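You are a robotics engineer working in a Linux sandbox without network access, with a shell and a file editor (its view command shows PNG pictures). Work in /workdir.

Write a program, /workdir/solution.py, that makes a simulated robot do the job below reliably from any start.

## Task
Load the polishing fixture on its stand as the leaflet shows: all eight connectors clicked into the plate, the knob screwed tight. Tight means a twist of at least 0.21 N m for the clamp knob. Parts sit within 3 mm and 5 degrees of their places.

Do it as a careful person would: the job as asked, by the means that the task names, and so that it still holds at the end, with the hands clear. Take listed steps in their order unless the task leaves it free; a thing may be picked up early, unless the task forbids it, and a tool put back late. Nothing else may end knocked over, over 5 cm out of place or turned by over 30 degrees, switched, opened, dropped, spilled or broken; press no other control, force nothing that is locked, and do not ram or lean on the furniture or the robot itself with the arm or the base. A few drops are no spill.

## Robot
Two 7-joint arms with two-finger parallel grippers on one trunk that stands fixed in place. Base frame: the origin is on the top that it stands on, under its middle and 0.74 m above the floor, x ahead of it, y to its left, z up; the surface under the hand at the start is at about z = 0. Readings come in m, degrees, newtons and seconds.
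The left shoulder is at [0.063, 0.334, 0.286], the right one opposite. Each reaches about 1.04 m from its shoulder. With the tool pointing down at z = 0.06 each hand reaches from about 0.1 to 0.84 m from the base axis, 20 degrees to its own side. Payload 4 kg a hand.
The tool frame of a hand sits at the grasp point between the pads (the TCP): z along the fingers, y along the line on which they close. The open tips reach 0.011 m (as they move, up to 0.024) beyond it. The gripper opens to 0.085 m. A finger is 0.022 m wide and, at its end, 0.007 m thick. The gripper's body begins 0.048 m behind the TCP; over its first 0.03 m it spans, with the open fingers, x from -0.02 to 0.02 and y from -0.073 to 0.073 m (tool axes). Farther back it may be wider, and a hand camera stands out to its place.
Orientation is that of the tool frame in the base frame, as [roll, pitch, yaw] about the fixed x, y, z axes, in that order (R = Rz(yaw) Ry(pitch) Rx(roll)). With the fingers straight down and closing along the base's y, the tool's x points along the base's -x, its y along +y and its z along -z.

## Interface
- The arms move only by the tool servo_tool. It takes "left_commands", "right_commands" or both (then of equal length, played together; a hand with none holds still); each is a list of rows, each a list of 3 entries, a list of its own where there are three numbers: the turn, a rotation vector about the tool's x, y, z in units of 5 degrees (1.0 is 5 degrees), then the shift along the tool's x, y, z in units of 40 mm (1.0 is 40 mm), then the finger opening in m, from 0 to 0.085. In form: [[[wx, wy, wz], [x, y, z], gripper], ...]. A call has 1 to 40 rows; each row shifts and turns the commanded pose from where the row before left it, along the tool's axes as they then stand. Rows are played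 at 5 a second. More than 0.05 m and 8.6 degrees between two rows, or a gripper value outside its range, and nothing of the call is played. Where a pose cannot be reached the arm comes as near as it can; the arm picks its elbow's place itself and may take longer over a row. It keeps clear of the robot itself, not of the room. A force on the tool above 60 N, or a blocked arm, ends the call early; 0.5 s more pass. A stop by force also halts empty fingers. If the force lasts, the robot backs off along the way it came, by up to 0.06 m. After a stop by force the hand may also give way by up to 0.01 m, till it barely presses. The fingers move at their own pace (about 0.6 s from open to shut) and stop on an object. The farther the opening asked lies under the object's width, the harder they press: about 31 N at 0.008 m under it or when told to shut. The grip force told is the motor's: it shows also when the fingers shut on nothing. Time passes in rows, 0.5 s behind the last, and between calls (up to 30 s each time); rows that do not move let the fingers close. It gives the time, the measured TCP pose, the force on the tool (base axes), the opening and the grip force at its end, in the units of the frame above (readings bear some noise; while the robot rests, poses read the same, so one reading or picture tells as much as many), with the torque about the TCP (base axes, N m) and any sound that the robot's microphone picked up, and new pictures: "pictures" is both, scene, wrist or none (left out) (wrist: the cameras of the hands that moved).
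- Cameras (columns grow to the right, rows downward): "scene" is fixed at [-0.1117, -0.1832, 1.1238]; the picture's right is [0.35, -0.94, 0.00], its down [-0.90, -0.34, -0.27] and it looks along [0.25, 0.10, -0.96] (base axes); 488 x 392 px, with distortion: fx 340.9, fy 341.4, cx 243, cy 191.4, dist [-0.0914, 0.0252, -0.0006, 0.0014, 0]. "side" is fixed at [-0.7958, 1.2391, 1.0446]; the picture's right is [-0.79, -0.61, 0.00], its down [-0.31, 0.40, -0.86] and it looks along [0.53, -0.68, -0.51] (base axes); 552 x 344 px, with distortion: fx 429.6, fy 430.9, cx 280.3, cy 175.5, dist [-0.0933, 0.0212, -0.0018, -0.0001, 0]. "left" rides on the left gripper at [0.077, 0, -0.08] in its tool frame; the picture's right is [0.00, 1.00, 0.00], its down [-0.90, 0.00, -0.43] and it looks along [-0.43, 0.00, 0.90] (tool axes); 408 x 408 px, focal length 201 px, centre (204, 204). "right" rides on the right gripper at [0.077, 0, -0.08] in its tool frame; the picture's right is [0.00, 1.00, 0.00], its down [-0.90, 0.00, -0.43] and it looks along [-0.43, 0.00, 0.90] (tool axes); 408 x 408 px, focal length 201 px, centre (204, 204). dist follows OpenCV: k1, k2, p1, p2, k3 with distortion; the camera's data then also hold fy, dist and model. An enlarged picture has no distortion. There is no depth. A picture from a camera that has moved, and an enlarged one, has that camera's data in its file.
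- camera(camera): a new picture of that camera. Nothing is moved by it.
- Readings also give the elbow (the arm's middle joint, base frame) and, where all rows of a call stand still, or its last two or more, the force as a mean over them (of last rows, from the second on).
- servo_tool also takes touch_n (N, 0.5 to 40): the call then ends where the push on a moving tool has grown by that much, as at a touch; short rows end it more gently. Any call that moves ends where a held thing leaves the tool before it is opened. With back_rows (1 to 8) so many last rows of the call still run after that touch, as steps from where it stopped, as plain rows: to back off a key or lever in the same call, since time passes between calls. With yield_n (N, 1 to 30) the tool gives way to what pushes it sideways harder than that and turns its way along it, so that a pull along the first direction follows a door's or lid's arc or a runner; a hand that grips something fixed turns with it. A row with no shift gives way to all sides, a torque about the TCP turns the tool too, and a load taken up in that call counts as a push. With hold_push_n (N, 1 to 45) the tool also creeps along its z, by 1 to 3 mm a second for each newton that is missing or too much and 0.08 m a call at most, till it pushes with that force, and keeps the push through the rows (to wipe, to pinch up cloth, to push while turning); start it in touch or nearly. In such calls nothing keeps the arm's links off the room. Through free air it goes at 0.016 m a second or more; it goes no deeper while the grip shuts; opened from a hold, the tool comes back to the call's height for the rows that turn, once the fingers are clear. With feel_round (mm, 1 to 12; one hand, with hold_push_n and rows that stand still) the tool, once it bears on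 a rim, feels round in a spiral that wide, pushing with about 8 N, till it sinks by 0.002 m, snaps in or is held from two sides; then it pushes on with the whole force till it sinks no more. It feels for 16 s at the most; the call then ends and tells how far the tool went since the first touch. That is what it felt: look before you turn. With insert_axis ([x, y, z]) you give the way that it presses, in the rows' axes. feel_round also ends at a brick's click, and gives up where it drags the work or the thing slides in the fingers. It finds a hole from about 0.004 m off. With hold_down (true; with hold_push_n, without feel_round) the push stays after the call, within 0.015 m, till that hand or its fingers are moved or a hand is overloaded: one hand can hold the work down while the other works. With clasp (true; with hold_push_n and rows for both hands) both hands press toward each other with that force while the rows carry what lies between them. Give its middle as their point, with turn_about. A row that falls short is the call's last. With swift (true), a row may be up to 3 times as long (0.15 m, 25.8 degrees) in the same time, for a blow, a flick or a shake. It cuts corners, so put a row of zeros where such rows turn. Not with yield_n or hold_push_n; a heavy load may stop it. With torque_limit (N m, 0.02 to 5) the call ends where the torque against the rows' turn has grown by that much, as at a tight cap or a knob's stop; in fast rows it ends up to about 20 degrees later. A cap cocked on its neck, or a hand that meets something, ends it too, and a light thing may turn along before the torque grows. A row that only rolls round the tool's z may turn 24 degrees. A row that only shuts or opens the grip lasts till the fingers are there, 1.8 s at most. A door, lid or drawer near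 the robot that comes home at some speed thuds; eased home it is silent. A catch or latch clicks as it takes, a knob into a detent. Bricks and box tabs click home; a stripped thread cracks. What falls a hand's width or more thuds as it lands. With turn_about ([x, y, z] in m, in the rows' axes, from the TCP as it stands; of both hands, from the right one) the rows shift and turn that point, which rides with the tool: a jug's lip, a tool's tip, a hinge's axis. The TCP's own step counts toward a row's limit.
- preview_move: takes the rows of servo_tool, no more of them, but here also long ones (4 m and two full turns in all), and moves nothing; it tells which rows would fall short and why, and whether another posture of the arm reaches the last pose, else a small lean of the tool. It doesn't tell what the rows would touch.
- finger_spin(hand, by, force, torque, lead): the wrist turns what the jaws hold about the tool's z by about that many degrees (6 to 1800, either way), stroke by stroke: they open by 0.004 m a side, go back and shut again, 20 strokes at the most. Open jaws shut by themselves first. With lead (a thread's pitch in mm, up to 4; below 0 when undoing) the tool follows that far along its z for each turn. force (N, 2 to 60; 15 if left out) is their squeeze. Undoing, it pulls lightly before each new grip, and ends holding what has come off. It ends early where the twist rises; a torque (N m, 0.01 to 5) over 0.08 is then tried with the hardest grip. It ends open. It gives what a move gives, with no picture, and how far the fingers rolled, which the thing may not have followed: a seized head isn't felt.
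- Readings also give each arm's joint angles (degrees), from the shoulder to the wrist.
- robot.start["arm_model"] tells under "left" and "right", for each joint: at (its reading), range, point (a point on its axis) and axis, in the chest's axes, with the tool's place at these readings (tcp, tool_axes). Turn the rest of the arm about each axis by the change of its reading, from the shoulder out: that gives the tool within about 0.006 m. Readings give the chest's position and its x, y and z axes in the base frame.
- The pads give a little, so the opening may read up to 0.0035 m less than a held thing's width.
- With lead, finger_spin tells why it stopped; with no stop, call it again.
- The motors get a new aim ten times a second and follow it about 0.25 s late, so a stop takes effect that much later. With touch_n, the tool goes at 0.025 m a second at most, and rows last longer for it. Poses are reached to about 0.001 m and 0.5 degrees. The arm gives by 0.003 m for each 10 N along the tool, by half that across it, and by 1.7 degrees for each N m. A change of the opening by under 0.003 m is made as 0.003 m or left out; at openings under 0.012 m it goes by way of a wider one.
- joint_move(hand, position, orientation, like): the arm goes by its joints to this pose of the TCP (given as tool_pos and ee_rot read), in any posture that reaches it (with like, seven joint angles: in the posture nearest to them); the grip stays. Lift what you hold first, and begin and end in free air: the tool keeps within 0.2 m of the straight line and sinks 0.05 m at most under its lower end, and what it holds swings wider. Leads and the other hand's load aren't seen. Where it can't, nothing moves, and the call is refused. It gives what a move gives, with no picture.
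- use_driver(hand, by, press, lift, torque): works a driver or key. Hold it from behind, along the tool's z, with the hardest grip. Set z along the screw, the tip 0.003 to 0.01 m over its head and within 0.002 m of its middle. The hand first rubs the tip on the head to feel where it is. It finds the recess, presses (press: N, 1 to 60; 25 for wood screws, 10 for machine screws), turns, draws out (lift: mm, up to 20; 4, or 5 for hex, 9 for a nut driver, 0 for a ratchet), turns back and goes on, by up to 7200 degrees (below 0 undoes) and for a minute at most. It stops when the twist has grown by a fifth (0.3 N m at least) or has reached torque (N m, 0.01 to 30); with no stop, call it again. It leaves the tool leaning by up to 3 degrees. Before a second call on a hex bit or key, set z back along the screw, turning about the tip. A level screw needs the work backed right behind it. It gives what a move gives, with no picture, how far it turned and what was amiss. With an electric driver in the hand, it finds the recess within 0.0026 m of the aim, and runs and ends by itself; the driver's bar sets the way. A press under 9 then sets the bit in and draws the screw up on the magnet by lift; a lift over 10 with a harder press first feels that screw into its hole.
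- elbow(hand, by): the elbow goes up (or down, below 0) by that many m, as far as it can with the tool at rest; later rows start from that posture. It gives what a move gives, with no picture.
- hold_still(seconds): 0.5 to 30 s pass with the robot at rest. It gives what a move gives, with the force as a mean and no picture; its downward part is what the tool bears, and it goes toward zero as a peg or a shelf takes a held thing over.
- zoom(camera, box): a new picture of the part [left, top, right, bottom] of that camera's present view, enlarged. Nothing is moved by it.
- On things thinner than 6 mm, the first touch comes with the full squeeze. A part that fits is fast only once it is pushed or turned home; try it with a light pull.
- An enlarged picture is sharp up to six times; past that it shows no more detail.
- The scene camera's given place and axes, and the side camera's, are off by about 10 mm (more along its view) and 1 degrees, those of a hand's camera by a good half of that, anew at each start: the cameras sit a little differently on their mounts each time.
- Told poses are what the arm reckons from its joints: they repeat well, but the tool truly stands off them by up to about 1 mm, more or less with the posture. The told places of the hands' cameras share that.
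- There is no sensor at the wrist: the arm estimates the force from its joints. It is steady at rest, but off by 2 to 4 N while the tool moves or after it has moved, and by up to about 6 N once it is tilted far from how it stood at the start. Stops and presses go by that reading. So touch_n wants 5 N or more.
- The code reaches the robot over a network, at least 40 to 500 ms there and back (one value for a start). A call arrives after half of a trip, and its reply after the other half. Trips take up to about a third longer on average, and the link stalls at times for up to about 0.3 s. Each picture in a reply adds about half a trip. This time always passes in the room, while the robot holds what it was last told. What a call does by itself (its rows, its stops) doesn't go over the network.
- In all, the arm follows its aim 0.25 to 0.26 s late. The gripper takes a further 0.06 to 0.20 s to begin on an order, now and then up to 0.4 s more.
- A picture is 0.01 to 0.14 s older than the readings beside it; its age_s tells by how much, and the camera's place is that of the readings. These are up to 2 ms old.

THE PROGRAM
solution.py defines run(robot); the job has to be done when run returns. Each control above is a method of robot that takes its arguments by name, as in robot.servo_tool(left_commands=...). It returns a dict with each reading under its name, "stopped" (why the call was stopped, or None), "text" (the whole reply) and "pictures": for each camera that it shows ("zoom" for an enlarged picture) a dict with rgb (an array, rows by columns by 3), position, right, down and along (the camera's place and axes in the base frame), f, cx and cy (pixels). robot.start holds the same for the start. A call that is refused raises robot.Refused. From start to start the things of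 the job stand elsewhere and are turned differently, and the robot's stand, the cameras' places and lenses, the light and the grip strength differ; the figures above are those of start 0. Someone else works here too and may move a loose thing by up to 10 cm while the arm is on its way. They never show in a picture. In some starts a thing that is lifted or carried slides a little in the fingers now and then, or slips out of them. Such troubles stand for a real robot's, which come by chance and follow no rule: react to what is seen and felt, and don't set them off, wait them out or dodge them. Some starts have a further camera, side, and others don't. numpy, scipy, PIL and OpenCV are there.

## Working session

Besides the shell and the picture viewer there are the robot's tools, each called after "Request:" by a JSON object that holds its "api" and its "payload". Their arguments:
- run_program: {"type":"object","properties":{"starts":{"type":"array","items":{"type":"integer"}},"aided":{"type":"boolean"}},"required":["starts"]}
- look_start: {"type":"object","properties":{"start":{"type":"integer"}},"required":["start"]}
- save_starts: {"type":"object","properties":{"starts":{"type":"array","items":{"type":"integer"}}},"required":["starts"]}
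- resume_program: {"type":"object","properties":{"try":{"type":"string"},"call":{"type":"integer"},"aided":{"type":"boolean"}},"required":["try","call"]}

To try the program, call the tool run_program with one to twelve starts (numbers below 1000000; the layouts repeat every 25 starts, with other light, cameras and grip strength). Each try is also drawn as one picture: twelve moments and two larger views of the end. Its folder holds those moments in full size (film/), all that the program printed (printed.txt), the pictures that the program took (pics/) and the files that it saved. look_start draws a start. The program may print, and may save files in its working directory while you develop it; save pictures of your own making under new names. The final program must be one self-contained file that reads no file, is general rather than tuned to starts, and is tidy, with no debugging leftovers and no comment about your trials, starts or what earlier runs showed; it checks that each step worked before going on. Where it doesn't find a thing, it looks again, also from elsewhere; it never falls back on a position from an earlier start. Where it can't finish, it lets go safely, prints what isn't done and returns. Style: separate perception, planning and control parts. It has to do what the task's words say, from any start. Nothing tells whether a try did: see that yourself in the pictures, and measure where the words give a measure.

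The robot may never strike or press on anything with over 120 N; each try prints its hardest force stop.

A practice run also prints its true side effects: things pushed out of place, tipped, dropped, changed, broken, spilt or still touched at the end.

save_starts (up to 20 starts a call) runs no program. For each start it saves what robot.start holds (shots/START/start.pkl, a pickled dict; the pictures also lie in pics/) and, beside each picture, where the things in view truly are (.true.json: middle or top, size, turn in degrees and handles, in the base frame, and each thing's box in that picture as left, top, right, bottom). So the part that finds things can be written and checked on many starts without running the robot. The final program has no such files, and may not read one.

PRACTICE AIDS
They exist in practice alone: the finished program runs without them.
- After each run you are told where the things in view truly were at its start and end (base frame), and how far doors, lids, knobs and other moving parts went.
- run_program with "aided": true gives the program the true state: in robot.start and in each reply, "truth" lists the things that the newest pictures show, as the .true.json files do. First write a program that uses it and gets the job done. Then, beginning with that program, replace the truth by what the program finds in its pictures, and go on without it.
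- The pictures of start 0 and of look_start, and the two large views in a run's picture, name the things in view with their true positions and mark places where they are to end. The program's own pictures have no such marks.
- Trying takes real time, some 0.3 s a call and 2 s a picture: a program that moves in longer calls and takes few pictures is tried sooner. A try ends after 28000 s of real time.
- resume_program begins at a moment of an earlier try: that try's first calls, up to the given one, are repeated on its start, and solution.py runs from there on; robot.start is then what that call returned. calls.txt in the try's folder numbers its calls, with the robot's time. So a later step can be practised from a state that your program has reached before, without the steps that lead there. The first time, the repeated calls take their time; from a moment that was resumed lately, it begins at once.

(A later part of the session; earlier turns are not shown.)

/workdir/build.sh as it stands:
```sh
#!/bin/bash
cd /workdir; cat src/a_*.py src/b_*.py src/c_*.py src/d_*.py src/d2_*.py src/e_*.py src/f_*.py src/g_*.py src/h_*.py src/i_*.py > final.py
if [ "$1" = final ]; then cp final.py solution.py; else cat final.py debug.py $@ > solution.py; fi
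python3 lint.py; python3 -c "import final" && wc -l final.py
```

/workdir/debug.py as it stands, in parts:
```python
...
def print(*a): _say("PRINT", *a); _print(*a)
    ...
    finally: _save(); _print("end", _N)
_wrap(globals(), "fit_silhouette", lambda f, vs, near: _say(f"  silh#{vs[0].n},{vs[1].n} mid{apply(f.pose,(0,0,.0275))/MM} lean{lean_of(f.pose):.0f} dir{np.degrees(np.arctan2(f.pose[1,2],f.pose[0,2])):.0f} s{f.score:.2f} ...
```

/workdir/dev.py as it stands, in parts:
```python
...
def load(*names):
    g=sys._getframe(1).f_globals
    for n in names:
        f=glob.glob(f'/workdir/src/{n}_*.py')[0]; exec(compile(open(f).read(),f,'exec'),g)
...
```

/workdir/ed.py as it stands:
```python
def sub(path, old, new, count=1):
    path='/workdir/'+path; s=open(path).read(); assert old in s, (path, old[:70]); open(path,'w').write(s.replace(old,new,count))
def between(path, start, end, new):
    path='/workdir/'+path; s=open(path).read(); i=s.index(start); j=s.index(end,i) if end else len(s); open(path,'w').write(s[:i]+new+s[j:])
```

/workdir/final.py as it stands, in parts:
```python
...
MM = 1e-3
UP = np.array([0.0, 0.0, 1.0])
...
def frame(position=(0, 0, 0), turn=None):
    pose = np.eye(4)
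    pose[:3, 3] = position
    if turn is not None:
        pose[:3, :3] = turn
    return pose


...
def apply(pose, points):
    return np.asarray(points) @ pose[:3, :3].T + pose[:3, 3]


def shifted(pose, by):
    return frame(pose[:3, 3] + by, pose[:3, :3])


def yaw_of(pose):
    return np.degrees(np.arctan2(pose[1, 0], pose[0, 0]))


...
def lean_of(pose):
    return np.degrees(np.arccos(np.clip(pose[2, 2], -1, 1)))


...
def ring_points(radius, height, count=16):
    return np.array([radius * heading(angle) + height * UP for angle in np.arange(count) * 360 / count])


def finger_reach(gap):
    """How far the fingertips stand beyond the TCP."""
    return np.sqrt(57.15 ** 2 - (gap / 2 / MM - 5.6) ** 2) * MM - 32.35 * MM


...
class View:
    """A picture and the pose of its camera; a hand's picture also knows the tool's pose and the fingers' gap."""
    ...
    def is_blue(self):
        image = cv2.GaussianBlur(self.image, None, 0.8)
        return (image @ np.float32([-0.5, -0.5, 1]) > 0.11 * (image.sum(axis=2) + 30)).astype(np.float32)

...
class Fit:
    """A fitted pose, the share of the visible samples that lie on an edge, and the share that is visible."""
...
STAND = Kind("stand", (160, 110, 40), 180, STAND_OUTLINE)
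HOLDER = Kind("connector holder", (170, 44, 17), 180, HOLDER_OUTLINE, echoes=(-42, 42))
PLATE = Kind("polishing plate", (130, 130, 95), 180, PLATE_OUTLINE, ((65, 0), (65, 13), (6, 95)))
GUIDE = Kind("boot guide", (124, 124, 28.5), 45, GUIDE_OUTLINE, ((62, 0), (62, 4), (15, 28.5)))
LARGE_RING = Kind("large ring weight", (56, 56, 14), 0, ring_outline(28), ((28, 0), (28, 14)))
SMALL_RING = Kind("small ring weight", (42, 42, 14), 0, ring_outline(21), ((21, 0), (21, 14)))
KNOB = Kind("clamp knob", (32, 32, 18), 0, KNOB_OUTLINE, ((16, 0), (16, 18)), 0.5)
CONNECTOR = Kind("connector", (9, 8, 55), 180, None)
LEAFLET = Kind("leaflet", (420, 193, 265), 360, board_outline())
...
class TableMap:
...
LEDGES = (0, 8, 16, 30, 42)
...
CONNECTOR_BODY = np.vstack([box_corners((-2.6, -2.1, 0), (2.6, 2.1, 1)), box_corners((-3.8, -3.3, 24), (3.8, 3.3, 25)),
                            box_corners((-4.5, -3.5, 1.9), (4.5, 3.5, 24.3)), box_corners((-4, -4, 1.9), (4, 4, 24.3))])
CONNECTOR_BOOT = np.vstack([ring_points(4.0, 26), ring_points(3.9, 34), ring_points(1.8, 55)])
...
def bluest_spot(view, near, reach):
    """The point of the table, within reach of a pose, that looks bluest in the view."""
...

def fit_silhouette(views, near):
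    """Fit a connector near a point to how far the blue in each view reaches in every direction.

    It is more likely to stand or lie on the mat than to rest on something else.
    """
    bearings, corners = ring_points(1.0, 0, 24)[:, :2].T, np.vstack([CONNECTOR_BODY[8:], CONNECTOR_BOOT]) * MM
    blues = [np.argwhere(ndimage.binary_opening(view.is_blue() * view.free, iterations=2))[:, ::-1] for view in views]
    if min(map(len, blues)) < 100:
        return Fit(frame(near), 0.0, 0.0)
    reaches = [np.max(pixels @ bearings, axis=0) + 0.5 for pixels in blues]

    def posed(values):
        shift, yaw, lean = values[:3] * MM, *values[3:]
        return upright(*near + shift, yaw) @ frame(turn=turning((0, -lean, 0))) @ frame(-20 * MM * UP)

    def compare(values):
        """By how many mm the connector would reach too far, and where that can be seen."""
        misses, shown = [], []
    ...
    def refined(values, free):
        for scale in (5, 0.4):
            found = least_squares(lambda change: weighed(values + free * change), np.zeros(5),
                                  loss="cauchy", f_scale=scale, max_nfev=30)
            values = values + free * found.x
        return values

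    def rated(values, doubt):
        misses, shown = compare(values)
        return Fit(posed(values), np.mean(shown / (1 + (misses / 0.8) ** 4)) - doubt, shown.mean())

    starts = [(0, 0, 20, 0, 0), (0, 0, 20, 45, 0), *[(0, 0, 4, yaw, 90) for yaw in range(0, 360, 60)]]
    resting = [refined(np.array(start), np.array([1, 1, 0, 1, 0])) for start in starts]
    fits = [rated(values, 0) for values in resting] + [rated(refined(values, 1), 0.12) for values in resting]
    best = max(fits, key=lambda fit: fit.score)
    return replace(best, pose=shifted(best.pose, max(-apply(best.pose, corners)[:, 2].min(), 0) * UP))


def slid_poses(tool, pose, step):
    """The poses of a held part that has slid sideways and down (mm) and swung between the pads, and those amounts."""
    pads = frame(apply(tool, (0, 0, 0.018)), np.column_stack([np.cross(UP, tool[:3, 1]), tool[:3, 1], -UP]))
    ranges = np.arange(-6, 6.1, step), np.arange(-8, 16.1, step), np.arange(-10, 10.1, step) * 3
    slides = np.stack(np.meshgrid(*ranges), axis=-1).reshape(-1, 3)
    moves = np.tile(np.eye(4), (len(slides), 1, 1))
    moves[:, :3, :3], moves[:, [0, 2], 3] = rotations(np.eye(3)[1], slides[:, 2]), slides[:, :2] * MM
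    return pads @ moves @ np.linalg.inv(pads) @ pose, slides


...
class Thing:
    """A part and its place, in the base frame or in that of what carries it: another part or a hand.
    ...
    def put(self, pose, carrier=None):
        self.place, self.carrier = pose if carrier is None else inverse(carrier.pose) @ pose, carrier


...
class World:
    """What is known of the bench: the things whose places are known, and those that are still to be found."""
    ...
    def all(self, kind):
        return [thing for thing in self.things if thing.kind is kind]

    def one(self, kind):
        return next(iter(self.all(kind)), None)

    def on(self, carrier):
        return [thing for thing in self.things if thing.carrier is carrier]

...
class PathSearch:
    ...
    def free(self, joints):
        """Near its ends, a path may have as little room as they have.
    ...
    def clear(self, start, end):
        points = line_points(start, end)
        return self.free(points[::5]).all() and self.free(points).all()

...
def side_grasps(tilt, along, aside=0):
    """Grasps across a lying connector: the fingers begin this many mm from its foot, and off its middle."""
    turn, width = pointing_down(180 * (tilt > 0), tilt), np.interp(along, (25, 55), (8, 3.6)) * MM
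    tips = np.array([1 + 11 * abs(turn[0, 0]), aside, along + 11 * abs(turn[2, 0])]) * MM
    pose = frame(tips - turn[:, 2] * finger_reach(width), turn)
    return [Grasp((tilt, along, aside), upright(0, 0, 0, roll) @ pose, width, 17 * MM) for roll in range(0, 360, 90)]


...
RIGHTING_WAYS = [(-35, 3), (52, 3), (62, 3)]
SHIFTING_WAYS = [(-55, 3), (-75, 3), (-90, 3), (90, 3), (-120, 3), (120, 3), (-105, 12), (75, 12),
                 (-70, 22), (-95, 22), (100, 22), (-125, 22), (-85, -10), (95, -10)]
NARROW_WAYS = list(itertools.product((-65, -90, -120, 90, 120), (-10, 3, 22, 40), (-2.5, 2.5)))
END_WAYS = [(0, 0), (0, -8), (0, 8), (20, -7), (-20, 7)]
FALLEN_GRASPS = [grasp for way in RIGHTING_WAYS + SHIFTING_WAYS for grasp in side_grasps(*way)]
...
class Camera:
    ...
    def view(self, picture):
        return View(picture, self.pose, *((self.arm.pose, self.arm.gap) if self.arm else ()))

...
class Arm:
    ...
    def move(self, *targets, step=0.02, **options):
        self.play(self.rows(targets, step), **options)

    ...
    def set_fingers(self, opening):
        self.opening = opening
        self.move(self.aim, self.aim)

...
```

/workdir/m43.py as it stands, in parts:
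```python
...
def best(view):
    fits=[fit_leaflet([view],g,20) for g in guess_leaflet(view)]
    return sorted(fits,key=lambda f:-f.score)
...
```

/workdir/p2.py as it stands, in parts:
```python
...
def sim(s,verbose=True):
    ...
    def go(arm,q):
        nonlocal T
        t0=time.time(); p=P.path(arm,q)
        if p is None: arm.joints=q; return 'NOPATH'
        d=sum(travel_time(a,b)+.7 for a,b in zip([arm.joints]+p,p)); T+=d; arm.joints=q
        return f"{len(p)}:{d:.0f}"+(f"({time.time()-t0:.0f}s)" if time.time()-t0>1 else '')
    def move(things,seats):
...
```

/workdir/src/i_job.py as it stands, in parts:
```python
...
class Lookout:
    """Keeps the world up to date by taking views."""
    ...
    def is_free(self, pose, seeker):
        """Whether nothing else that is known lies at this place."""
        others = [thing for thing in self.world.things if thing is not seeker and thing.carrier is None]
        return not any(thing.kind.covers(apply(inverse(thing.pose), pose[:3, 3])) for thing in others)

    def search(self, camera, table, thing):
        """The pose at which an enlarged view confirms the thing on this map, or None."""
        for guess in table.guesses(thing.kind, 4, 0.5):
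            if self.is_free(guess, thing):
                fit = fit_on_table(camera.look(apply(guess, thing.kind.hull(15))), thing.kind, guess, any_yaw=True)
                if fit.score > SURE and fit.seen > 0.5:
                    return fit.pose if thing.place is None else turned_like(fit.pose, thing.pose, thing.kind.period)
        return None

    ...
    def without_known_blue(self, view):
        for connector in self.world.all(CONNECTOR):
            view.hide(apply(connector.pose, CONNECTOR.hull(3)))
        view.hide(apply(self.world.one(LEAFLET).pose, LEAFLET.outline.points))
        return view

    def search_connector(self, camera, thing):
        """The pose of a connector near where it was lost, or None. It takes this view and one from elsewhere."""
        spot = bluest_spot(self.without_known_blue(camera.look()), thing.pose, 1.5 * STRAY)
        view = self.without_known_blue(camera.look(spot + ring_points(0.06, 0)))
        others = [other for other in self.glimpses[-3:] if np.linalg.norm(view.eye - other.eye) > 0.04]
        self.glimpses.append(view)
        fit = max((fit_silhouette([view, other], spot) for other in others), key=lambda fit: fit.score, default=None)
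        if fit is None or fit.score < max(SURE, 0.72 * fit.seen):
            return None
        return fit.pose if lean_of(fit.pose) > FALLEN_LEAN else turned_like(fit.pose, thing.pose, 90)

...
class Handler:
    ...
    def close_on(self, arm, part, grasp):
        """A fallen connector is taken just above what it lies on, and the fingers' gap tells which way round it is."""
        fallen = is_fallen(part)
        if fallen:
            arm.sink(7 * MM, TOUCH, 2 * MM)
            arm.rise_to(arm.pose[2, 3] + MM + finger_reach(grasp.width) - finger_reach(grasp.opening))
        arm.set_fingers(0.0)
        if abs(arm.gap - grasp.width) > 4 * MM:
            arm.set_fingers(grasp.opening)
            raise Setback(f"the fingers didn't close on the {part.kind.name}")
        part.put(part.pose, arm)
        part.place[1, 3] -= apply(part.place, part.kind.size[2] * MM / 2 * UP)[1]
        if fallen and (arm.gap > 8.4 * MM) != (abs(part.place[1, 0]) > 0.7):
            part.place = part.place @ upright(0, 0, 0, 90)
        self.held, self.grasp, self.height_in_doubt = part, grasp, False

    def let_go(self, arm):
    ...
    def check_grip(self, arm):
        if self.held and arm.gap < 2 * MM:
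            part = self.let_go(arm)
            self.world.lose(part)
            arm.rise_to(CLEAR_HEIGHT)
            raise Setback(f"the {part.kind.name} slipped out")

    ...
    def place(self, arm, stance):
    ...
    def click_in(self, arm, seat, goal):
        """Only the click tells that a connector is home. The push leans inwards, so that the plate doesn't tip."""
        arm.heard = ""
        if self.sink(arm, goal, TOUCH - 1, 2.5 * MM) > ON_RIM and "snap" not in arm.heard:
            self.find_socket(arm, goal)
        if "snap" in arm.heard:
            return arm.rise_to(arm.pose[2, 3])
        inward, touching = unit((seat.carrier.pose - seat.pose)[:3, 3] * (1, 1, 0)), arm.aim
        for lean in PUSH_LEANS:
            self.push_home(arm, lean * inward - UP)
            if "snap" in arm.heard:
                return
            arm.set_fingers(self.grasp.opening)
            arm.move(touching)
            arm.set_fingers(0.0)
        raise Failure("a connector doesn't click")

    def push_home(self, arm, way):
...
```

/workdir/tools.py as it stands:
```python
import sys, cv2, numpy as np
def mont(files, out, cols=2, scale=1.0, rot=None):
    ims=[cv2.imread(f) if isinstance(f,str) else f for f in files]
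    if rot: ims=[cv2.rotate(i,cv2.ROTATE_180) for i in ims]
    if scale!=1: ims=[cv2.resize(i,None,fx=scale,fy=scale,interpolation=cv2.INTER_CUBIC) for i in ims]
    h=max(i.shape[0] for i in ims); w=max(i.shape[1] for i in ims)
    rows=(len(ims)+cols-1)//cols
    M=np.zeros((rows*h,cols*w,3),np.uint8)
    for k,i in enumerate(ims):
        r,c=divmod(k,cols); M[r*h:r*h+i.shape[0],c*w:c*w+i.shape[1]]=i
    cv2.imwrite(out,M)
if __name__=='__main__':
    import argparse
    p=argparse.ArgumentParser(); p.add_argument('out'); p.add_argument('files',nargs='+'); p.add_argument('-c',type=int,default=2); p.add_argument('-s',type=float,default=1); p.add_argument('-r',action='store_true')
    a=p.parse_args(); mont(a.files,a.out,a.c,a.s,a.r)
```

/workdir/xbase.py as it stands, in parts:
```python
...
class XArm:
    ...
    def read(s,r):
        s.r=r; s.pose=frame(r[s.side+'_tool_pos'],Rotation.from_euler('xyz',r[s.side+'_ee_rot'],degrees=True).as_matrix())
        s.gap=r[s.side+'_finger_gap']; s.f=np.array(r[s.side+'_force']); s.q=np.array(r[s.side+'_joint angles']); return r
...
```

```bash
cd /workdir && cat > t.py <<'EOF'
from ed import *
between('src/d2_conn.py','def fit_silhouette','    reaches = [np.max','''def widest_blue(view):
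    """The pixels of the widest blue patch in a view, which leaves the other patches out from then on."""
    blue = ndimage.binary_opening(view.is_blue() * view.free, iterations=2)
    patches = ndimage.label(blue)[0]
    widest = blue & (patches == np.bincount(patches[blue], minlength=1).argmax())
    view.free[ndimage.binary_dilation(blue & ~widest, iterations=6)] = 0
    return np.argwhere(widest)[:, ::-1]


def fit_silhouette(views, near, can_rest):
    """Fit a connector near a point to how far the blue in each view reaches in every direction.

    Of the poses in which it can rest, it is most likely to stand or lie level, on the mat or on the lowest ledge.
    """
    bearings, corners = ring_points(1.0, 0, 24)[:, :2].T, np.vstack([CONNECTOR_BODY[8:], CONNECTOR_BOOT]) * MM
    blues = [widest_blue(view) for view in views]
    if min(map(len, blues)) < 100:
        return Fit(frame(near), 0.0, 0.0)
''')
between('src/d2_conn.py','    def rated(values, doubt)','def slid_poses','''    def rated(values, doubt):
        misses, shown = compare(values)
        pose = shifted(posed(values), max(-apply(posed(values), corners)[:, 2].min(), 0) * UP)
        return Fit(pose, can_rest(pose) * np.mean(shown / (1 + (misses / 0.8) ** 4)) - doubt, shown.mean())

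    starts = np.array([(0, 0, 20, 0, 0), (0, 0, 20, 45, 0), *[(0, 0, 4, yaw, 90) for yaw in range(0, 360, 60)]])
    level = [refined(start + (0, 0, ledge, 0, 0), np.array([1, 1, 0, 1, 0])) for ledge in LEDGES[:2] for start in starts]
    fits = [rated(values, 0) for values in level] + [rated(refined(values, 1), 0.12) for values in level[:len(starts)]]
    return max(fits, key=lambda fit: fit.score)


''')
sub('src/i_job.py','''    def search(self, camera, table, thing):''','''    def can_rest(self, pose):
        """Whether a loose connector can rest like this: raised over some thing, or on the mat beside all things."""
        axis = apply(pose, np.outer((4, 27, 48), UP) * MM)
        raised = [point[2] > 7 * MM for point in axis if not self.is_free(frame(point), None)]
        return all(raised) if raised else axis[:, 2].min() < 8 * MM

    def search(self, camera, table, thing):''')
sub('src/i_job.py','''        fit = max((fit_silhouette([view, other], spot) for other in others), key=lambda fit: fit.score, default=None)
''','''        fits = [fit_silhouette([view, other], spot, self.can_rest) for other in others]
        fit = max(fits, key=lambda fit: fit.score, default=None)
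''')
EOF
python3 t.py && ./build.sh | tail -4; cat > s2.py <<'EOF'
import sys,pickle,numpy as np,cv2,time
from final import *
np.set_printoptions(precision=1,suppress=True,linewidth=170)
KINDS={k.name:k for k in (STAND,HOLDER,PLATE,GUIDE,LARGE_RING,SMALL_RING,KNOB,CONNECTOR,LEAFLET)}
def view_of(e): return View(dict(e['pic'],rgb=cv2.imdecode(np.frombuffer(e['jpg'],np.uint8),1)[...,::-1]),e['pose'],e['tool'],e['gap'])
class Cam:
    def __init__(s,vs): s.vs=list(vs)
    def look(s,points=None): return view_of(s.vs.pop(0))
import final
log=[]; _f=final.fit_silhouette
def g(*a): f=_f(*a); log.append(f); return f
final.fit_silhouette=g
eps=pickle.load(open('eps.pkl','rb')); part=int(sys.argv[1])
for i,e in list(enumerate(eps))[part::2]:
    if len(sys.argv)>2 and str(i) not in sys.argv[2:]: continue
    lk=Lookout.__new__(Lookout); lk.world=World([Thing(KINDS[n],P) for n,P in e['things']]); lk.glimpses=[]
    pl=lk.world.one(PLATE)
    if pl.pose[2,3]>.02: pl.put(pl.pose,lk.world.one(STAND))
    for c in lk.world.all(CONNECTOR): c.put(c.pose,lk.world.one(STAND))
    b=e['fits'][-1][0]; best=max((x for x in e['fits'] if x[0]==b),key=lambda x:x[5])
    thing=Thing(CONNECTOR,frame(best[2]*MM if best[5]>.4 else e['drop'])); ns=sorted(n for n in e['views'] if n>0); t0=time.time()
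    for k,n in enumerate(ns):
        log.clear(); pose=lk.search_connector(Cam([e['views'][-n],e['views'][n]]),thing)
        if pose is not None: break
    f=max(log,key=lambda f:f.score,default=None)
    if f is None: print(i,'none'); continue
    mid=apply(f.pose,(0,0,.0275))/MM; tr=min(e['truth'],key=lambda t:np.linalg.norm(np.multiply(t[0],1e3)-mid),default=None)
    ref=np.multiply(tr[0],1e3) if tr and np.linalg.norm(np.multiply(tr[0],1e3)-best[2])<25 else best[2]
    print(i,e['run'],f"{k+1}/{len(ns)}",'OK' if pose is not None else 'NO','T' if ref is not best[2] else '-',mid-ref,f"z{mid[2]:.0f} l{lean_of(f.pose):.0f}/{tr[2] if ref is not best[2] else best[3]:.0f} s{f.score:.2f}/{f.seen:.2f} old",best[2]-ref,f"{time.time()-t0:.0f}s",flush=True)
EOF
(OMP_NUM_THREADS=1 python3 s2.py 0 > s2a.txt 2>&1 &  OMP_NUM_THREADS=1 python3 s2.py 1 > s2b.txt 2>&1; wait); sort -n s2a.txt s2b.txt
```

```text
unused attrs []
long lines []
DUPLICATES []
2291 final.py
0 030_start0 3/3 OK - [0.3 0.2 0.9] z36 l0/0 s0.91/1.00 old [0. 0. 0.] 1s
1 030_start0 2/4 OK T [ 0.2 -1.1 -0.5] z5 l90/90 s0.64/0.75 old [0.9 0.1 0.3] 1s
2 030_start0 2/3 OK T [0.2 1.  1.2] z9 l80/81 s0.62/0.75 old [0.1 1.4 1.5] 1s
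3 030_start1 6/6 OK T [-0.8  0.4  0.5] z5 l90/90 s0.72/0.77 old [-0.7  0.3  0.6] 7s
4 030_start1 2/2 OK T [0.1 0.2 0.5] z5 l90/90 s0.95/1.00 old [ 0.3 -0.4  0.6] 1s
5 030_start1 2/2 OK T [0.  0.3 0.3] z9 l81/81 s0.87/1.00 old [0.  0.3 0.3] 1s
6 030_start1 2/2 OK T [0.  0.1 0.5] z5 l90/90 s0.98/1.00 old [-0.2  0.3  0.9] 1s
7 030_start1 4/4 OK T [ 1.1 -1.3 -0.5] z5 l90/90 s0.98/1.00 old [ 1.1 -1.9  0.2] 6s
8 030_start10 2/2 NO T [-1.7 -2.2 -2.5] z5 l90/84 s0.48/0.50 old [-0.5 -0.6  1.2] 1s
9 030_start10 2/2 OK - [-0.4 -1.1 -1.2] z5 l90/89 s0.92/1.00 old [0. 0. 0.] 1s
10 030_start10 2/2 OK T [-0.4 -0.   0.5] z5 l90/90 s0.92/1.00 old [0.3 0.4 3.1] 1s
11 030_start10 2/2 OK - [-0.  -0.2 -0.8] z5 l90/91 s0.98/1.00 old [0. 0. 0.] 1s
12 030_start10 3/3 NO - [-2.6 -5.1  0.4] z27 l171/166 s0.43/1.00 old [0. 0. 0.] 1s
13 030_start10 3/3 NO T [-1.8 -6.3 18.6] z23 l141/90 s0.58/1.00 old [-1.8 -6.3 18.6] 3s
14 030_start10 2/2 NO T [-0.8 -1.6  0.5] z5 l90/90 s0.47/0.50 old [-0.3 -1.1  1.2] 1s
15 030_start10 2/2 OK T [ 0.  -0.1  0.5] z5 l90/90 s0.95/1.00 old [0.1 0.3 0.9] 1s
16 030_start10 2/2 NO - [-106.4   -0.    22.7] z28 l0/90 s0.02/0.38 old [0. 0. 0.] 1s
17 030_start10 2/2 NO T [-4.  -6.1 17.6] z22 l44/90 s0.56/1.00 old [0.7 0.9 0.9] 1s
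18 030_start10 2/2 OK T [ 0.  -0.2  0.5] z5 l90/90 s0.89/1.00 old [1.  2.1 3.1] 1s
19 030_start10 4/4 OK T [ 0.6 -1.1 -0.5] z5 l90/90 s0.72/0.73 old [-0.6  0.   0.5] 6s
20 030_start14 3/4 OK T [-0.8 -1.2  0.5] z5 l90/90 s0.52/0.52 old [-0.8 -0.8  0.9] 3s
21 030_start14 2/2 OK T [-0.8 -1.1  0.5] z5 l90/90 s0.86/1.00 old [1.1 1.2 3.9] 1s
22 030_start14 2/2 OK T [-1.2 -0.9  0.5] z5 l90/90 s0.74/1.00 old [-2.1 -2.2  1.6] 1s
23 030_start14 2/2 OK T [-1.6 -0.1  0.5] z5 l90/90 s0.73/0.88 old [ 0.6 -0.1  3.3] 1s
24 030_start14 3/3 OK T [-1.4  0.2  0.5] z5 l90/90 s0.95/1.00 old [-1.   0.2  1.2] 1s
25 030_start14 2/2 OK - [ 0.8  0.5 -1.2] z5 l90/89 s0.92/1.00 old [0. 0. 0.] 1s
26 030_start14 2/2 OK T [-0.6  0.3  1.9] z7 l90/90 s0.84/1.00 old [-0.6  0.2  1.9] 1s
27 030_start14 2/2 OK T [0.4 0.4 2.8] z11 l81/82 s0.87/1.00 old [0.4 0.4 2.8] 1s
28 030_start14 3/7 OK - [ 1.6  1.6 -6.3] z5 l90/109 s0.50/0.54 old [0. 0. 0.] 1s
29 030_start14 2/2 OK - [-0.4  0.4 -1.1] z36 l0/0 s0.94/0.98 old [0. 0. 0.] 1s
30 030_start14 2/2 OK T [-0.   0.7  0.5] z5 l90/90 s0.94/1.00 old [0.4 0.  2.3] 1s
31 030_start14 3/10 OK - [218.1 269.7 -23. ] z5 l90/0 s0.84/1.00 old [0. 0. 0.] 3s
32 030_start4 2/2 OK T [0.9 0.3 0. ] z45 l90/90 s0.86/1.00 old [0.9 0.4 0.2] 1s
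33 030_start4 2/2 OK T [-0.1 -0.2 -0.5] z5 l90/90 s0.90/1.00 old [-0.2 -0.1  0.9] 1s
34 030_start4 3/3 OK - [-1.5 -1.8 -4.3] z36 l0/0 s0.62/0.77 old [0. 0. 0.] 3s
35 030_start4 2/2 NO - [  9.3 -30.7 -35.5] z12 l90/101 s0.18/0.88 old [0. 0. 0.] 1s
36 030_start4 2/2 OK T [0.  0.2 0. ] z12 l90/90 s0.92/1.00 old [-0.  -0.  -1.1] 1s
37 030_start4 2/2 OK - [-0.2  0.3 -2.5] z5 l90/93 s0.96/1.00 old [0. 0. 0.] 1s
38 030_start5 2/2 OK T [-0.9  0.6  0.5] z4 l90/90 s0.71/0.73 old [0.2 1.1 3.3] 1s
39 030_start5 4/5 OK T [ 1.6  8.8 16.1] z62 l32/90 s0.59/0.75 old [-0.9  0.6  0.5] 1s
40 030_start5 10/10 NO T [ 3.5 -0.8 -2.5] z5 l90/85 s0.53/0.77 old [-1.4  0.1  0.9] 20s
41 033_start13 2/2 OK T [ 0.8 -0.5  0.5] z5 l90/90 s0.98/1.00 old [ 0.8 -0.5  0.5] 1s
42 033_start13 2/8 OK T [-0.3  1.  -1. ] z12 l90/90 s0.79/0.81 old [1.4 0.6 1.3] 1s
43 033_start13 3/8 OK - [-17.3  92.   -0.9] z12 l90/72 s0.89/0.90 old [0. 0. 0.] 4s
44 033_start13 2/8 OK - [49.3 10.1  7.5] z12 l90/90 s0.98/1.00 old [0. 0. 0.] 1s
45 033_start15 2/2 OK - [0.1 0.6 1.1] z36 l0/1 s0.92/1.00 old [0. 0. 0.] 1s
46 033_start15 2/2 OK T [-0.3 -0.7  0.5] z5 l90/90 s0.72/0.77 old [-0.3 -0.7  0.5] 1s
47 033_start15 2/2 OK - [0. 0. 0.] z5 l90/90 s0.98/1.00 old [0. 0. 0.] 1s
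48 033_start15 2/2 NO - [1.  0.1 0. ] z5 l90/90 s0.23/0.23 old [0. 0. 0.] 1s
49 033_start15 2/2 OK T [-0.   0.2  0.5] z5 l90/90 s0.95/1.00 old [-0.   0.2  0.5] 1s
50 033_start15 2/2 OK - [ 0. -0.  0.] z5 l90/90 s0.95/1.00 old [0. 0. 0.] 1s
51 033_start15 3/3 OK T [1.6 1.6 3.9] z13 l110/104 s0.79/1.00 old [1.6 1.6 3.9] 3s
52 033_start15 2/2 OK - [-0.  0.  0.] z5 l90/90 s0.70/0.73 old [0. 0. 0.] 1s
53 033_start15 2/2 OK T [ 0.1 -0.5 -0.5] z5 l90/90 s0.97/1.00 old [ 0.1 -0.6 -0.5] 1s
54 033_start15 2/2 OK - [-0. -0.  0.] z5 l90/90 s0.99/1.00 old [0. 0. 0.] 1s
55 033_start2 3/3 OK T [-0.8  0.7 -0.5] z28 l0/0 s0.95/1.00 old [-0.8  0.7 -0.5] 1s
56 033_start2 2/2 OK - [-0. -0.  0.] z9 l102/102 s0.58/0.73 old [0. 0. 0.] 1s
57 033_start2 2/2 OK T [-0.6 -1.2  0.5] z5 l90/90 s0.94/1.00 old [-0.6 -1.1  0.5] 1s
58 033_start3 2/2 OK T [ 0.2 -0.2 -0.5] z28 l0/0 s0.96/1.00 old [ 0.3 -0.3 -0.5] 1s
59 033_start3 2/2 OK T [-0.2  1.8 -3.5] z5 l90/100 s0.75/0.88 old [-0.2  1.8 -3.5] 1s
60 033_start3 3/3 OK T [ 1.9 -0.2  0.5] z5 l90/90 s1.00/1.00 old [ 1.9 -0.2  0.5] 2s
61 033_start3 2/2 OK T [-0.4 -0.7  0.5] z5 l90/90 s0.94/1.00 old [-0.4 -0.7  0.5] 1s
62 033_start3 2/2 OK T [0.5 0.3 0.5] z5 l90/90 s0.75/0.77 old [0.6 0.3 0.5] 1s
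63 033_start6 2/2 OK T [-0.4 -1.2  0.5] z5 l90/90 s0.97/1.00 old [-0.4 -1.2  0.5] 1s
64 033_start6 3/3 NO - [14.  52.1 -4.8] z5 l90/91 s0.48/0.54 old [0. 0. 0.] 3s
65 033_start6 2/5 OK T [-8.1  9.4  0.5] z5 l90/90 s0.94/1.00 old [-8.3 10.2  0.5] 1s
66 033_start6 3/3 NO T [-15.2  60.   -0.5] z5 l90/90 s0.00/0.52 old [ 0.3 -0.2 -0.5] 1s
67 033_start6 2/2 NO - [69.5 43.5  7.5] z12 l90/90 s0.10/0.23 old [0. 0. 0.] 1s
68 033_start9 2/2 OK T [ 0.4 -1.3 -0.5] z5 l90/90 s0.75/0.75 old [ 0.3 -1.3 -0.5] 1s
69 033_start9 2/2 OK - [ 1.4 -0.1  3.3] z36 l0/0 s0.84/1.00 old [0. 0. 0.] 1s
70 033_start9 2/2 OK - [0.4 0.7 1.7] z36 l0/1 s0.68/0.77 old [0. 0. 0.] 1s
```

```bash
cd /workdir && cat > s3.py <<'EOF'
import sys
src=open('s2.py').read().split("eps=pickle")[0]; exec(src)
from tools import mont
eps=pickle.load(open('eps.pkl','rb')); ims=[]
for a in sys.argv[1:]:
    i,*ks=map(int,a.split(':')); e=eps[i]
    lk=Lookout.__new__(Lookout); lk.world=World([Thing(KINDS[n],P) for n,P in e['things']])
    ns=sorted(n for n in e['views'] if n>0)
    for n in ([ns[k] for k in ks] or ns[-2:]):
        v=lk.without_known_blue(view_of(e['views'][n])); f0=v.free.copy(); px=widest_blue(v); im=v.image[...,::-1].copy()
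        im[f0==0]*=.5; im[(f0>0)&(v.free==0)]=(0,0,255); im[px[::7,1],px[::7,0]]=(0,255,255); im=cv2.resize(im.astype(np.uint8),(300,300)); cv2.putText(im,f"{i}",(4,16),0,.55,(0,255,255),2); ims.append(im)
mont(ims,'v/a.png',4,1)
EOF
python3 s3.py 8 14 17 35 39:2:3 48
```

```text
(no output)
```

View /workdir/v/a.png

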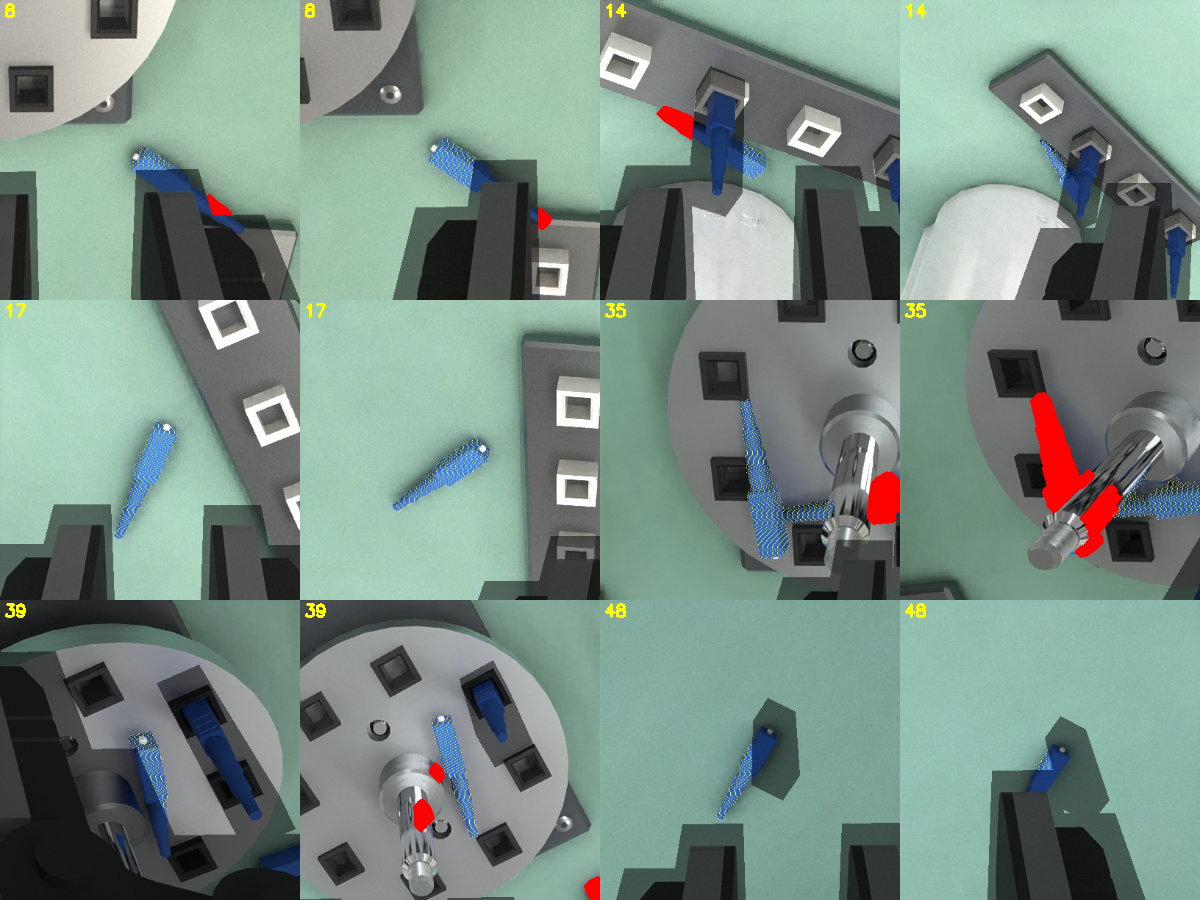

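```bash
cd /workdir && cat > t.py <<'EOF'
from ed import *
sub('src/d2_conn.py','''        return Fit(pose, can_rest(pose) * np.mean(shown / (1 + (misses / 0.8) ** 4)) - doubt, shown.mean())
''','''        doubt += 0.15 * np.sin(np.radians(2 * lean_of(pose))) ** 2
        return Fit(pose, np.mean(shown / (1 + (misses / 0.8) ** 4)) - doubt, shown.mean())
''')
sub('src/d2_conn.py','''rated(refined(values, 1), 0.12) for values in level[:len(starts)]]
    return max(fits, key=lambda fit: fit.score)
''','''rated(refined(values, 1), 0.1) for values in level[:len(starts)]]
    return max(fits, key=lambda fit: fit.score + 0.2 * can_rest(fit.pose))
''')
sub('src/d2_conn.py','''    Of the poses in which it can rest, it is most likely to stand or lie level, on the mat or on the lowest ledge.
''','''    Poses in which it can rest are the likelier ones, and most of all those in which it stands or lies level.
''')
EOF
python3 t.py && ./build.sh | tail -3; (OMP_NUM_THREADS=1 python3 s2.py 0 > s2a.txt 2>&1 &  OMP_NUM_THREADS=1 python3 s2.py 1 > s2b.txt 2>&1; wait); sort -n s2a.txt s2b.txt | awk '{print}' | grep -E "^(1|2|3|7|8|12|13|14|16|17|20|26|27|28|31|32|34|39|40|42|51|56|59|69|70) "; grep -c NO s2a.txt s2b.txt
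```

```text
long lines []
DUPLICATES []
2292 final.py
1 030_start0 2/4 OK T [ 0.2 -1.1 -0.5] z5 l90/90 s0.64/0.75 old [0.9 0.1 0.3] 1s
2 030_start0 2/3 OK T [0.2 1.  1.2] z9 l80/81 s0.62/0.75 old [0.1 1.4 1.5] 1s
3 030_start1 6/6 OK T [-0.8  0.4  0.5] z5 l90/90 s0.72/0.77 old [-0.7  0.3  0.6] 7s
7 030_start1 3/4 OK T [-0.3 -4.4  7. ] z12 l90/90 s0.65/0.75 old [ 1.1 -1.9  0.2] 3s
8 030_start10 2/2 NO T [-1.7 -2.2 -2.5] z5 l90/84 s0.48/0.50 old [-0.5 -0.6  1.2] 1s
12 030_start10 3/3 NO - [-2.6 -5.1  0.4] z27 l171/166 s0.44/1.00 old [0. 0. 0.] 1s
13 030_start10 3/3 NO T [ 0.  -0.2  0.5] z5 l90/90 s0.53/1.00 old [-1.8 -6.3 18.6] 3s
14 030_start10 2/2 NO T [-0.8 -1.6  0.5] z5 l90/90 s0.47/0.50 old [-0.3 -1.1  1.2] 1s
16 030_start10 2/2 NO - [-106.4   -0.    22.7] z28 l0/90 s0.02/0.38 old [0. 0. 0.] 1s
17 030_start10 2/2 NO T [-4.  -6.1 17.6] z22 l44/90 s0.43/1.00 old [0.7 0.9 0.9] 1s
20 030_start14 3/4 OK T [-0.8 -1.2  0.5] z5 l90/90 s0.52/0.52 old [-0.8 -0.8  0.9] 3s
26 030_start14 2/2 OK T [-0.6  0.3  1.9] z7 l90/90 s0.86/1.00 old [-0.6  0.2  1.9] 1s
27 030_start14 2/2 OK T [0.4 0.4 2.8] z11 l81/82 s0.87/1.00 old [0.4 0.4 2.8] 1s
28 030_start14 3/7 OK - [ 1.6  1.6 -6.3] z5 l90/109 s0.50/0.54 old [0. 0. 0.] 1s
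31 030_start14 3/10 OK - [218.1 269.7 -23. ] z5 l90/0 s0.84/1.00 old [0. 0. 0.] 3s
32 030_start4 2/2 OK T [0.9 0.3 0. ] z45 l90/90 s0.88/1.00 old [0.9 0.4 0.2] 1s
34 030_start4 3/3 OK - [0.  0.2 0.3] z40 l0/0 s0.63/0.77 old [0. 0. 0.] 3s
39 030_start5 5/5 OK T [-0.9  0.5  0.3] z46 l89/90 s0.84/1.00 old [-0.9  0.6  0.5] 3s
40 030_start5 10/10 NO T [ 3.5 -0.8 -2.5] z5 l90/85 s0.53/0.77 old [-1.4  0.1  0.9] 19s
42 033_start13 2/8 OK T [-0.3  1.  -1. ] z12 l90/90 s0.79/0.81 old [1.4 0.6 1.3] 1s
51 033_start15 3/3 OK T [1.6 1.6 3.9] z13 l110/104 s0.76/1.00 old [1.6 1.6 3.9] 3s
56 033_start2 2/2 OK - [-0. -0.  0.] z9 l102/102 s0.57/0.73 old [0. 0. 0.] 1s
59 033_start3 2/2 OK T [-0.2  1.8 -3.5] z5 l90/100 s0.75/0.88 old [-0.2  1.8 -3.5] 1s
69 033_start9 2/2 OK - [ 1.4 -0.1  3.3] z36 l0/0 s0.84/1.00 old [0. 0. 0.] 1s
70 033_start9 2/2 OK - [0.4 0.7 1.7] z36 l0/1 s0.68/0.77 old [0. 0. 0.] 1s
s2a.txt:8
s2b.txt:4
```

```bash
cd /workdir && python3 s3.py 7:0:1:2:3 16 13 && cat > s4.py <<'EOF'
import sys
exec(open('s2.py').read().split("eps=pickle")[0])
eps=pickle.load(open('eps.pkl','rb'))
for i in (7,17):
    e=eps[i]; print([(n,P[:3,3]*1e3,round(yaw_of(P))) for n,P in e['things'] if n in('stand','connector holder','connector')]); print(e['fits'])
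    lk=Lookout.__new__(Lookout); lk.world=World([Thing(KINDS[n],P) for n,P in e['things']])
    for n in sorted(n for n in e['views'] if n>0): print(bluest_spot(lk.without_known_blue(view_of(e['views'][-n])),frame(e['fits'][-1][2]*MM),.195)*1e3, view_of(e['views'][n]).eye*1e3)
EOF
python3 s4.py
```

```text
[('stand', array([254.,  -0.,   0.]), 90), ('connector holder', array([ 217.9, -242.4,    0. ]), 70), ('connector holder', array([  92.1, -109.6,    0. ]), 100), ('connector', array([299.8, -19.2,  33.1]), 0), ('connector', array([273.8,  43.6,  33.1]), 0), ('connector', array([237.7,  43.7,  33.4]), 0), ('connector', array([210.6, -17.5,  33.5]), 0)]
[(121, 118, array([179.1, -30.4,  25.8]), 21.0, 4.0, 0.49, 0.77), (124, 118, array([177.2, -12.3,   8.9]), 92.0, 70.0, 0.58, 0.75), (124, 121, array([178.1, -10.2,   4.4]), 91.0, 70.0, 0.63, 0.77), (127, 118, array([181.2, -27.8,  25. ]), 26.0, 4.0, 0.55, 1.0), (127, 121, array([178.3, -10. ,   4.5]), 90.0, 71.0, 0.62, 0.77), (127, 124, array([178.1, -10.9,   5.2]), 90.0, 70.0, 0.71, 1.0)]
[371.6 -81.4   0. ] [ 141.  -184.4  286.4]
[371.6 -82.9   0. ] [ 221.9 -185.3  286.7]
[371.6 -81.4   0. ] [ 100.4 -163.1  387.4]
[371.6 -81.4   0. ] [ 170.2 -236.6  285.8]
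[('connector holder', array([ 350.8, -314.6,    0. ]), 85), ('stand', array([ 250., -100.,    0.]), 90), ('connector holder', array([ 160.1, -307.3,    0. ]), 94), ('connector', array([ 163.5, -370.3,    8. ]), 94), ('connector', array([299.2, -82.6,  33.7]), 0), ('connector', array([ 273.1, -145. ,   33.8]), 0), ('connector', array([274.3, -56.5,  33.7]), 0), ('connector', array([ 298.5, -119.6,   33.8]), 0)]
[(189, 186, array([ 293.7, -298.1,    4.9]), 90.0, -142.0, 0.99, 1.0)]
[ 121.2 -313.1    0. ] [ 382.5 -168.3  275.9]
[ 121.2 -314.6    0. ] [397.7 -45.8 276. ]
```

View /workdir/v/a.png

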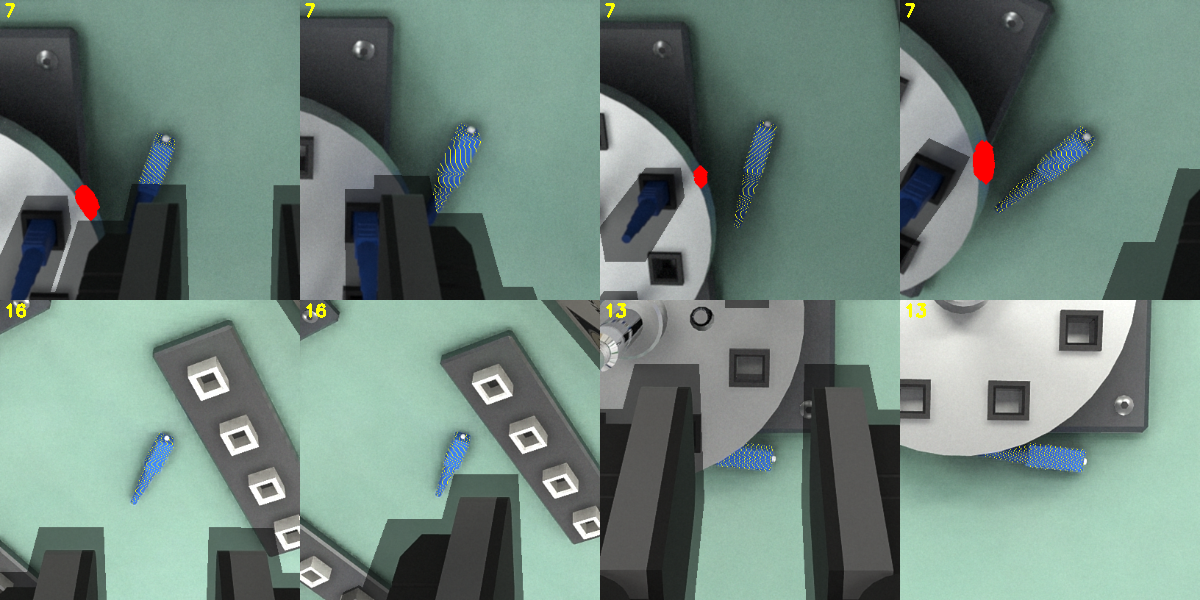

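```bash
cd /workdir && sed -i 's/^import final$/import final; final.STRAY=0.03/' s2.py && (OMP_NUM_THREADS=1 python3 s2.py 0 > s2a.txt 2>&1 &  OMP_NUM_THREADS=1 python3 s2.py 1 > s2b.txt 2>&1; wait); sort -n s2a.txt s2b.txt | python3 -c "
import sys,re,numpy as np
for l in sys.stdin:
    v=np.array(re.search(r'\[(.*?)\]',l)[1].split(),float)
    if 'NO' in l or np.abs(v).max()>2.5: print(l,end='')"
```

```text
8 030_start10 2/2 NO T [-1.7 -2.2 -2.5] z5 l90/84 s0.48/0.50 old [-0.5 -0.6  1.2] 1s
12 030_start10 3/3 NO - [-2.6 -5.1  0.4] z27 l171/166 s0.44/1.00 old [0. 0. 0.] 1s
13 030_start10 3/3 NO T [ 0.  -0.2  0.5] z5 l90/90 s0.53/1.00 old [-1.8 -6.3 18.6] 3s
14 030_start10 2/2 NO T [-0.8 -1.6  0.5] z5 l90/90 s0.47/0.50 old [-0.3 -1.1  1.2] 1s
27 030_start14 2/2 OK T [0.4 0.4 2.8] z11 l81/82 s0.87/1.00 old [0.4 0.4 2.8] 1s
28 030_start14 3/7 OK - [ 1.6  1.6 -6.3] z5 l90/109 s0.50/0.54 old [0. 0. 0.] 1s
31 030_start14 3/10 OK - [218.1 269.7 -23. ] z4 l90/0 s0.82/1.00 old [0. 0. 0.] 3s
35 030_start4 2/2 NO - [ 10.8 -34.7 -35.5] z12 l90/101 s0.06/0.90 old [0. 0. 0.] 1s
40 030_start5 10/10 NO T [ 3.5 -0.8 -2.5] z5 l90/85 s0.53/0.77 old [-1.4  0.1  0.9] 16s
43 033_start13 3/8 OK - [-17.3  92.   -0.9] z12 l90/72 s0.88/0.90 old [0. 0. 0.] 3s
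44 033_start13 2/8 OK - [49.3 10.1  7.5] z12 l90/90 s0.98/1.00 old [0. 0. 0.] 1s
48 033_start15 2/2 NO - [1.  0.1 0. ] z5 l90/90 s0.23/0.23 old [0. 0. 0.] 1s
51 033_start15 3/3 OK T [1.6 1.6 3.9] z13 l110/104 s0.76/1.00 old [1.6 1.6 3.9] 2s
59 033_start3 2/2 OK T [-0.2  1.8 -3.5] z5 l90/100 s0.75/0.88 old [-0.2  1.8 -3.5] 1s
64 033_start6 3/3 NO - [14.  52.1 -4.8] z5 l90/91 s0.48/0.54 old [0. 0. 0.] 2s
65 033_start6 2/5 OK T [-8.1  9.4  0.5] z5 l90/90 s0.94/1.00 old [-8.3 10.2  0.5] 1s
67 033_start6 2/2 NO T [ 1.9 -0.2  0.5] z5 l90/90 s0.20/0.62 old [ 0.8 -0.1  0.5] 1s
69 033_start9 2/2 OK - [ 1.4 -0.1  3.3] z36 l0/0 s0.84/1.00 old [0. 0. 0.] 1s
```

```bash
cd /workdir && cat > s5.py <<'EOF'
from final import *
pad=np.array([(-11,-36),(11,-36),(11,-7),(9.7,-1.3),(5.5,0),(-5.5,0),(-9.7,-1.3),(-11,-7)],float)
prof=np.array([(1.9,-4),(24.3,-4),(34,-3.9),(55,-1.8),(55,1.8),(34,3.9),(24.3,4),(1.9,4)],np.float32)
for way in RIGHTING_WAYS+SHIFTING_WAYS+[w for w in NARROW_WAYS if w[2]>0]:
    g=side_grasps(*way)[0]; p=apply(g.pose,[(x*MM,0,finger_reach(g.width)+z*MM) for x,z in pad])/MM
    up=-np.sign(g.pose[0,2]); h=p[:,0]*up; h=h-h.min()-3; q=np.column_stack([p[:,2],h]).astype(np.float32)
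    a,poly=cv2.intersectConvexConvex(cv2.convexHull(q),cv2.convexHull(prof))
    print(way,round(g.width*1e3,1),round(a),np.round([poly[:,0,0].min(),poly[:,0,0].max(),poly[:,0,1].min()],1) if a else '')
EOF
python3 s5.py
```

```text
(-35, 3) 8.0 74 [ 9.4 28.1 -3. ]
(52, 3) 8.0 72 [ 9.  27.2 -3. ]
(62, 3) 8.0 84 [ 6.9 27.1 -3. ]
(-55, 3) 8.0 74 [ 8.4 27.2 -3. ]
(-75, 3) 8.0 113 [ 4.6 26.5 -3. ]
(-90, 3) 8.0 138 [ 3. 25. -3.]
(90, 3) 8.0 138 [ 3. 25. -3.]
(-120, 3) 8.0 69 [ 1.9 17.8 -3. ]
(120, 3) 8.0 69 [ 1.9 17.8 -3. ]
(-105, 12) 8.0 112 [ 9.7 31.7 -3. ]
(75, 12) 8.0 112 [13.6 35.4 -3. ]
(-70, 22) 8.0 94 [23.7 45.4 -3. ]
(-95, 22) 8.0 122 [21.3 43.  -3. ]
(100, 22) 8.0 115 [20.6 42.3 -3. ]
(-125, 22) 8.0 74 [15.8 34.4 -3. ]
(-85, -10) 8.0 65 [ 1.9 12.6 -3. ]
(95, -10) 8.0 51 [ 1.9 11.1 -2.4]
(-65, -10, 2.5) 8.0 65 [ 1.9 14.  -3. ]
(-65, 3, 2.5) 8.0 90 [ 6. 27. -3.]
(-65, 22, 2.5) 8.0 81 [25.1 45.4 -3. ]
(-65, 40, 2.5) 5.8 24 [44.3 55.  -1.9]
(-90, -10, 2.5) 8.0 63 [ 1.9 12.  -3. ]
(-90, 3, 2.5) 8.0 138 [ 3. 25. -3.]
(-90, 22, 2.5) 8.0 131 [22.  43.8 -3. ]
(-90, 40, 2.5) 5.8 68 [40.2 55.  -2.8]
(-120, -10, 2.5) 8.0 3 [1.9 4.8 2.1]
(-120, 3, 2.5) 8.0 69 [ 1.9 17.8 -3. ]
(-120, 22, 2.5) 8.0 80 [16.9 36.5 -3. ]
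(-120, 40, 2.5) 5.8 60 [35.1 51.9 -3. ]
(90, -10, 2.5) 8.0 63 [ 1.9 12.  -3. ]
(90, 3, 2.5) 8.0 138 [ 3. 25. -3.]
(90, 22, 2.5) 8.0 131 [22.  43.8 -3. ]
(90, 40, 2.5) 5.8 68 [40.2 55.  -2.8]
(120, -10, 2.5) 8.0 3 [1.9 4.8 2.1]
(120, 3, 2.5) 8.0 69 [ 1.9 17.8 -3. ]
(120, 22, 2.5) 8.0 80 [16.9 36.5 -3. ]
(120, 40, 2.5) 5.8 60 [35.1 51.9 -3. ]
```

```bash
cd /workdir && cat > t.py <<'EOF'
from ed import *
sub('src/g_plan.py','''NARROW_WAYS = list(itertools.product((-65, -90, -120, 90, 120), (-10, 3, 22, 40), (-2.5, 2.5)))
''','''NARROW_WAYS = [*itertools.product((-65, -90, 90), (-10, 3), (-2.5, 2.5)),
               *itertools.product((-90, 90, -120, 120), (22, 40), (-2.5, 2.5)),
               *[(*way, aside) for way in ((-120, 3), (120, 3), (-65, 22)) for aside in (-2.5, 2.5)]]
''')
sub('src/i_job.py','''        part.put(part.pose, arm)
        part.place[1, 3] -=''','''        self.height_in_doubt = part.carrier is None and part.pose[2, 3] > 2 * MM
        part.put(part.pose, arm)
        part.place[1, 3] -=''')
sub('src/i_job.py','''        self.held, self.grasp, self.height_in_doubt = part, grasp, False
''','''        self.held, self.grasp = part, grasp
''')
sub('src/i_job.py','''            arm.move(touching)
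            arm.set_fingers(0.0)
''','''            arm.move(touching)
            arm.set_fingers(0.0)
            self.check_grip(arm)
''')
EOF
python3 t.py; cat >> debug.py <<'EOF'
EOF
./build.sh | tail -4; awk 'length>120' final.py; sed -i 's/^_wrap(globals(), "fit_silhouette", lambda f, vs, near:/_wrap(globals(), "fit_silhouette", lambda f, vs, near, cr:/' debug.py; tail -2 debug.py | cut -c1-100; ./build.sh | tail -1; timeout 560 python3 p2.py 2>&1 | tail -22 | cut -c1-150
```

```text
unused attrs []
long lines []
DUPLICATES []
2296 final.py
    level = [refined(start + (0, 0, ledge, 0, 0), np.array([1, 1, 0, 1, 0])) for ledge in LEDGES[:2] for start in starts]
    finally: _save(); _print("end", _N)
_wrap(globals(), "fit_silhouette", lambda f, vs, near, cr: _say(f"  silh#{vs[0].n},{vs[1].n} mid{app
2296 final.py
Traceback (most recent call last):
  File "/workdir/p2.py", line 39, in <module>
    for s in eval(sys.argv[1]): sim(s,len(sys.argv)>2)
                  ~~~~~~~~^^^
IndexError: list index out of range
```

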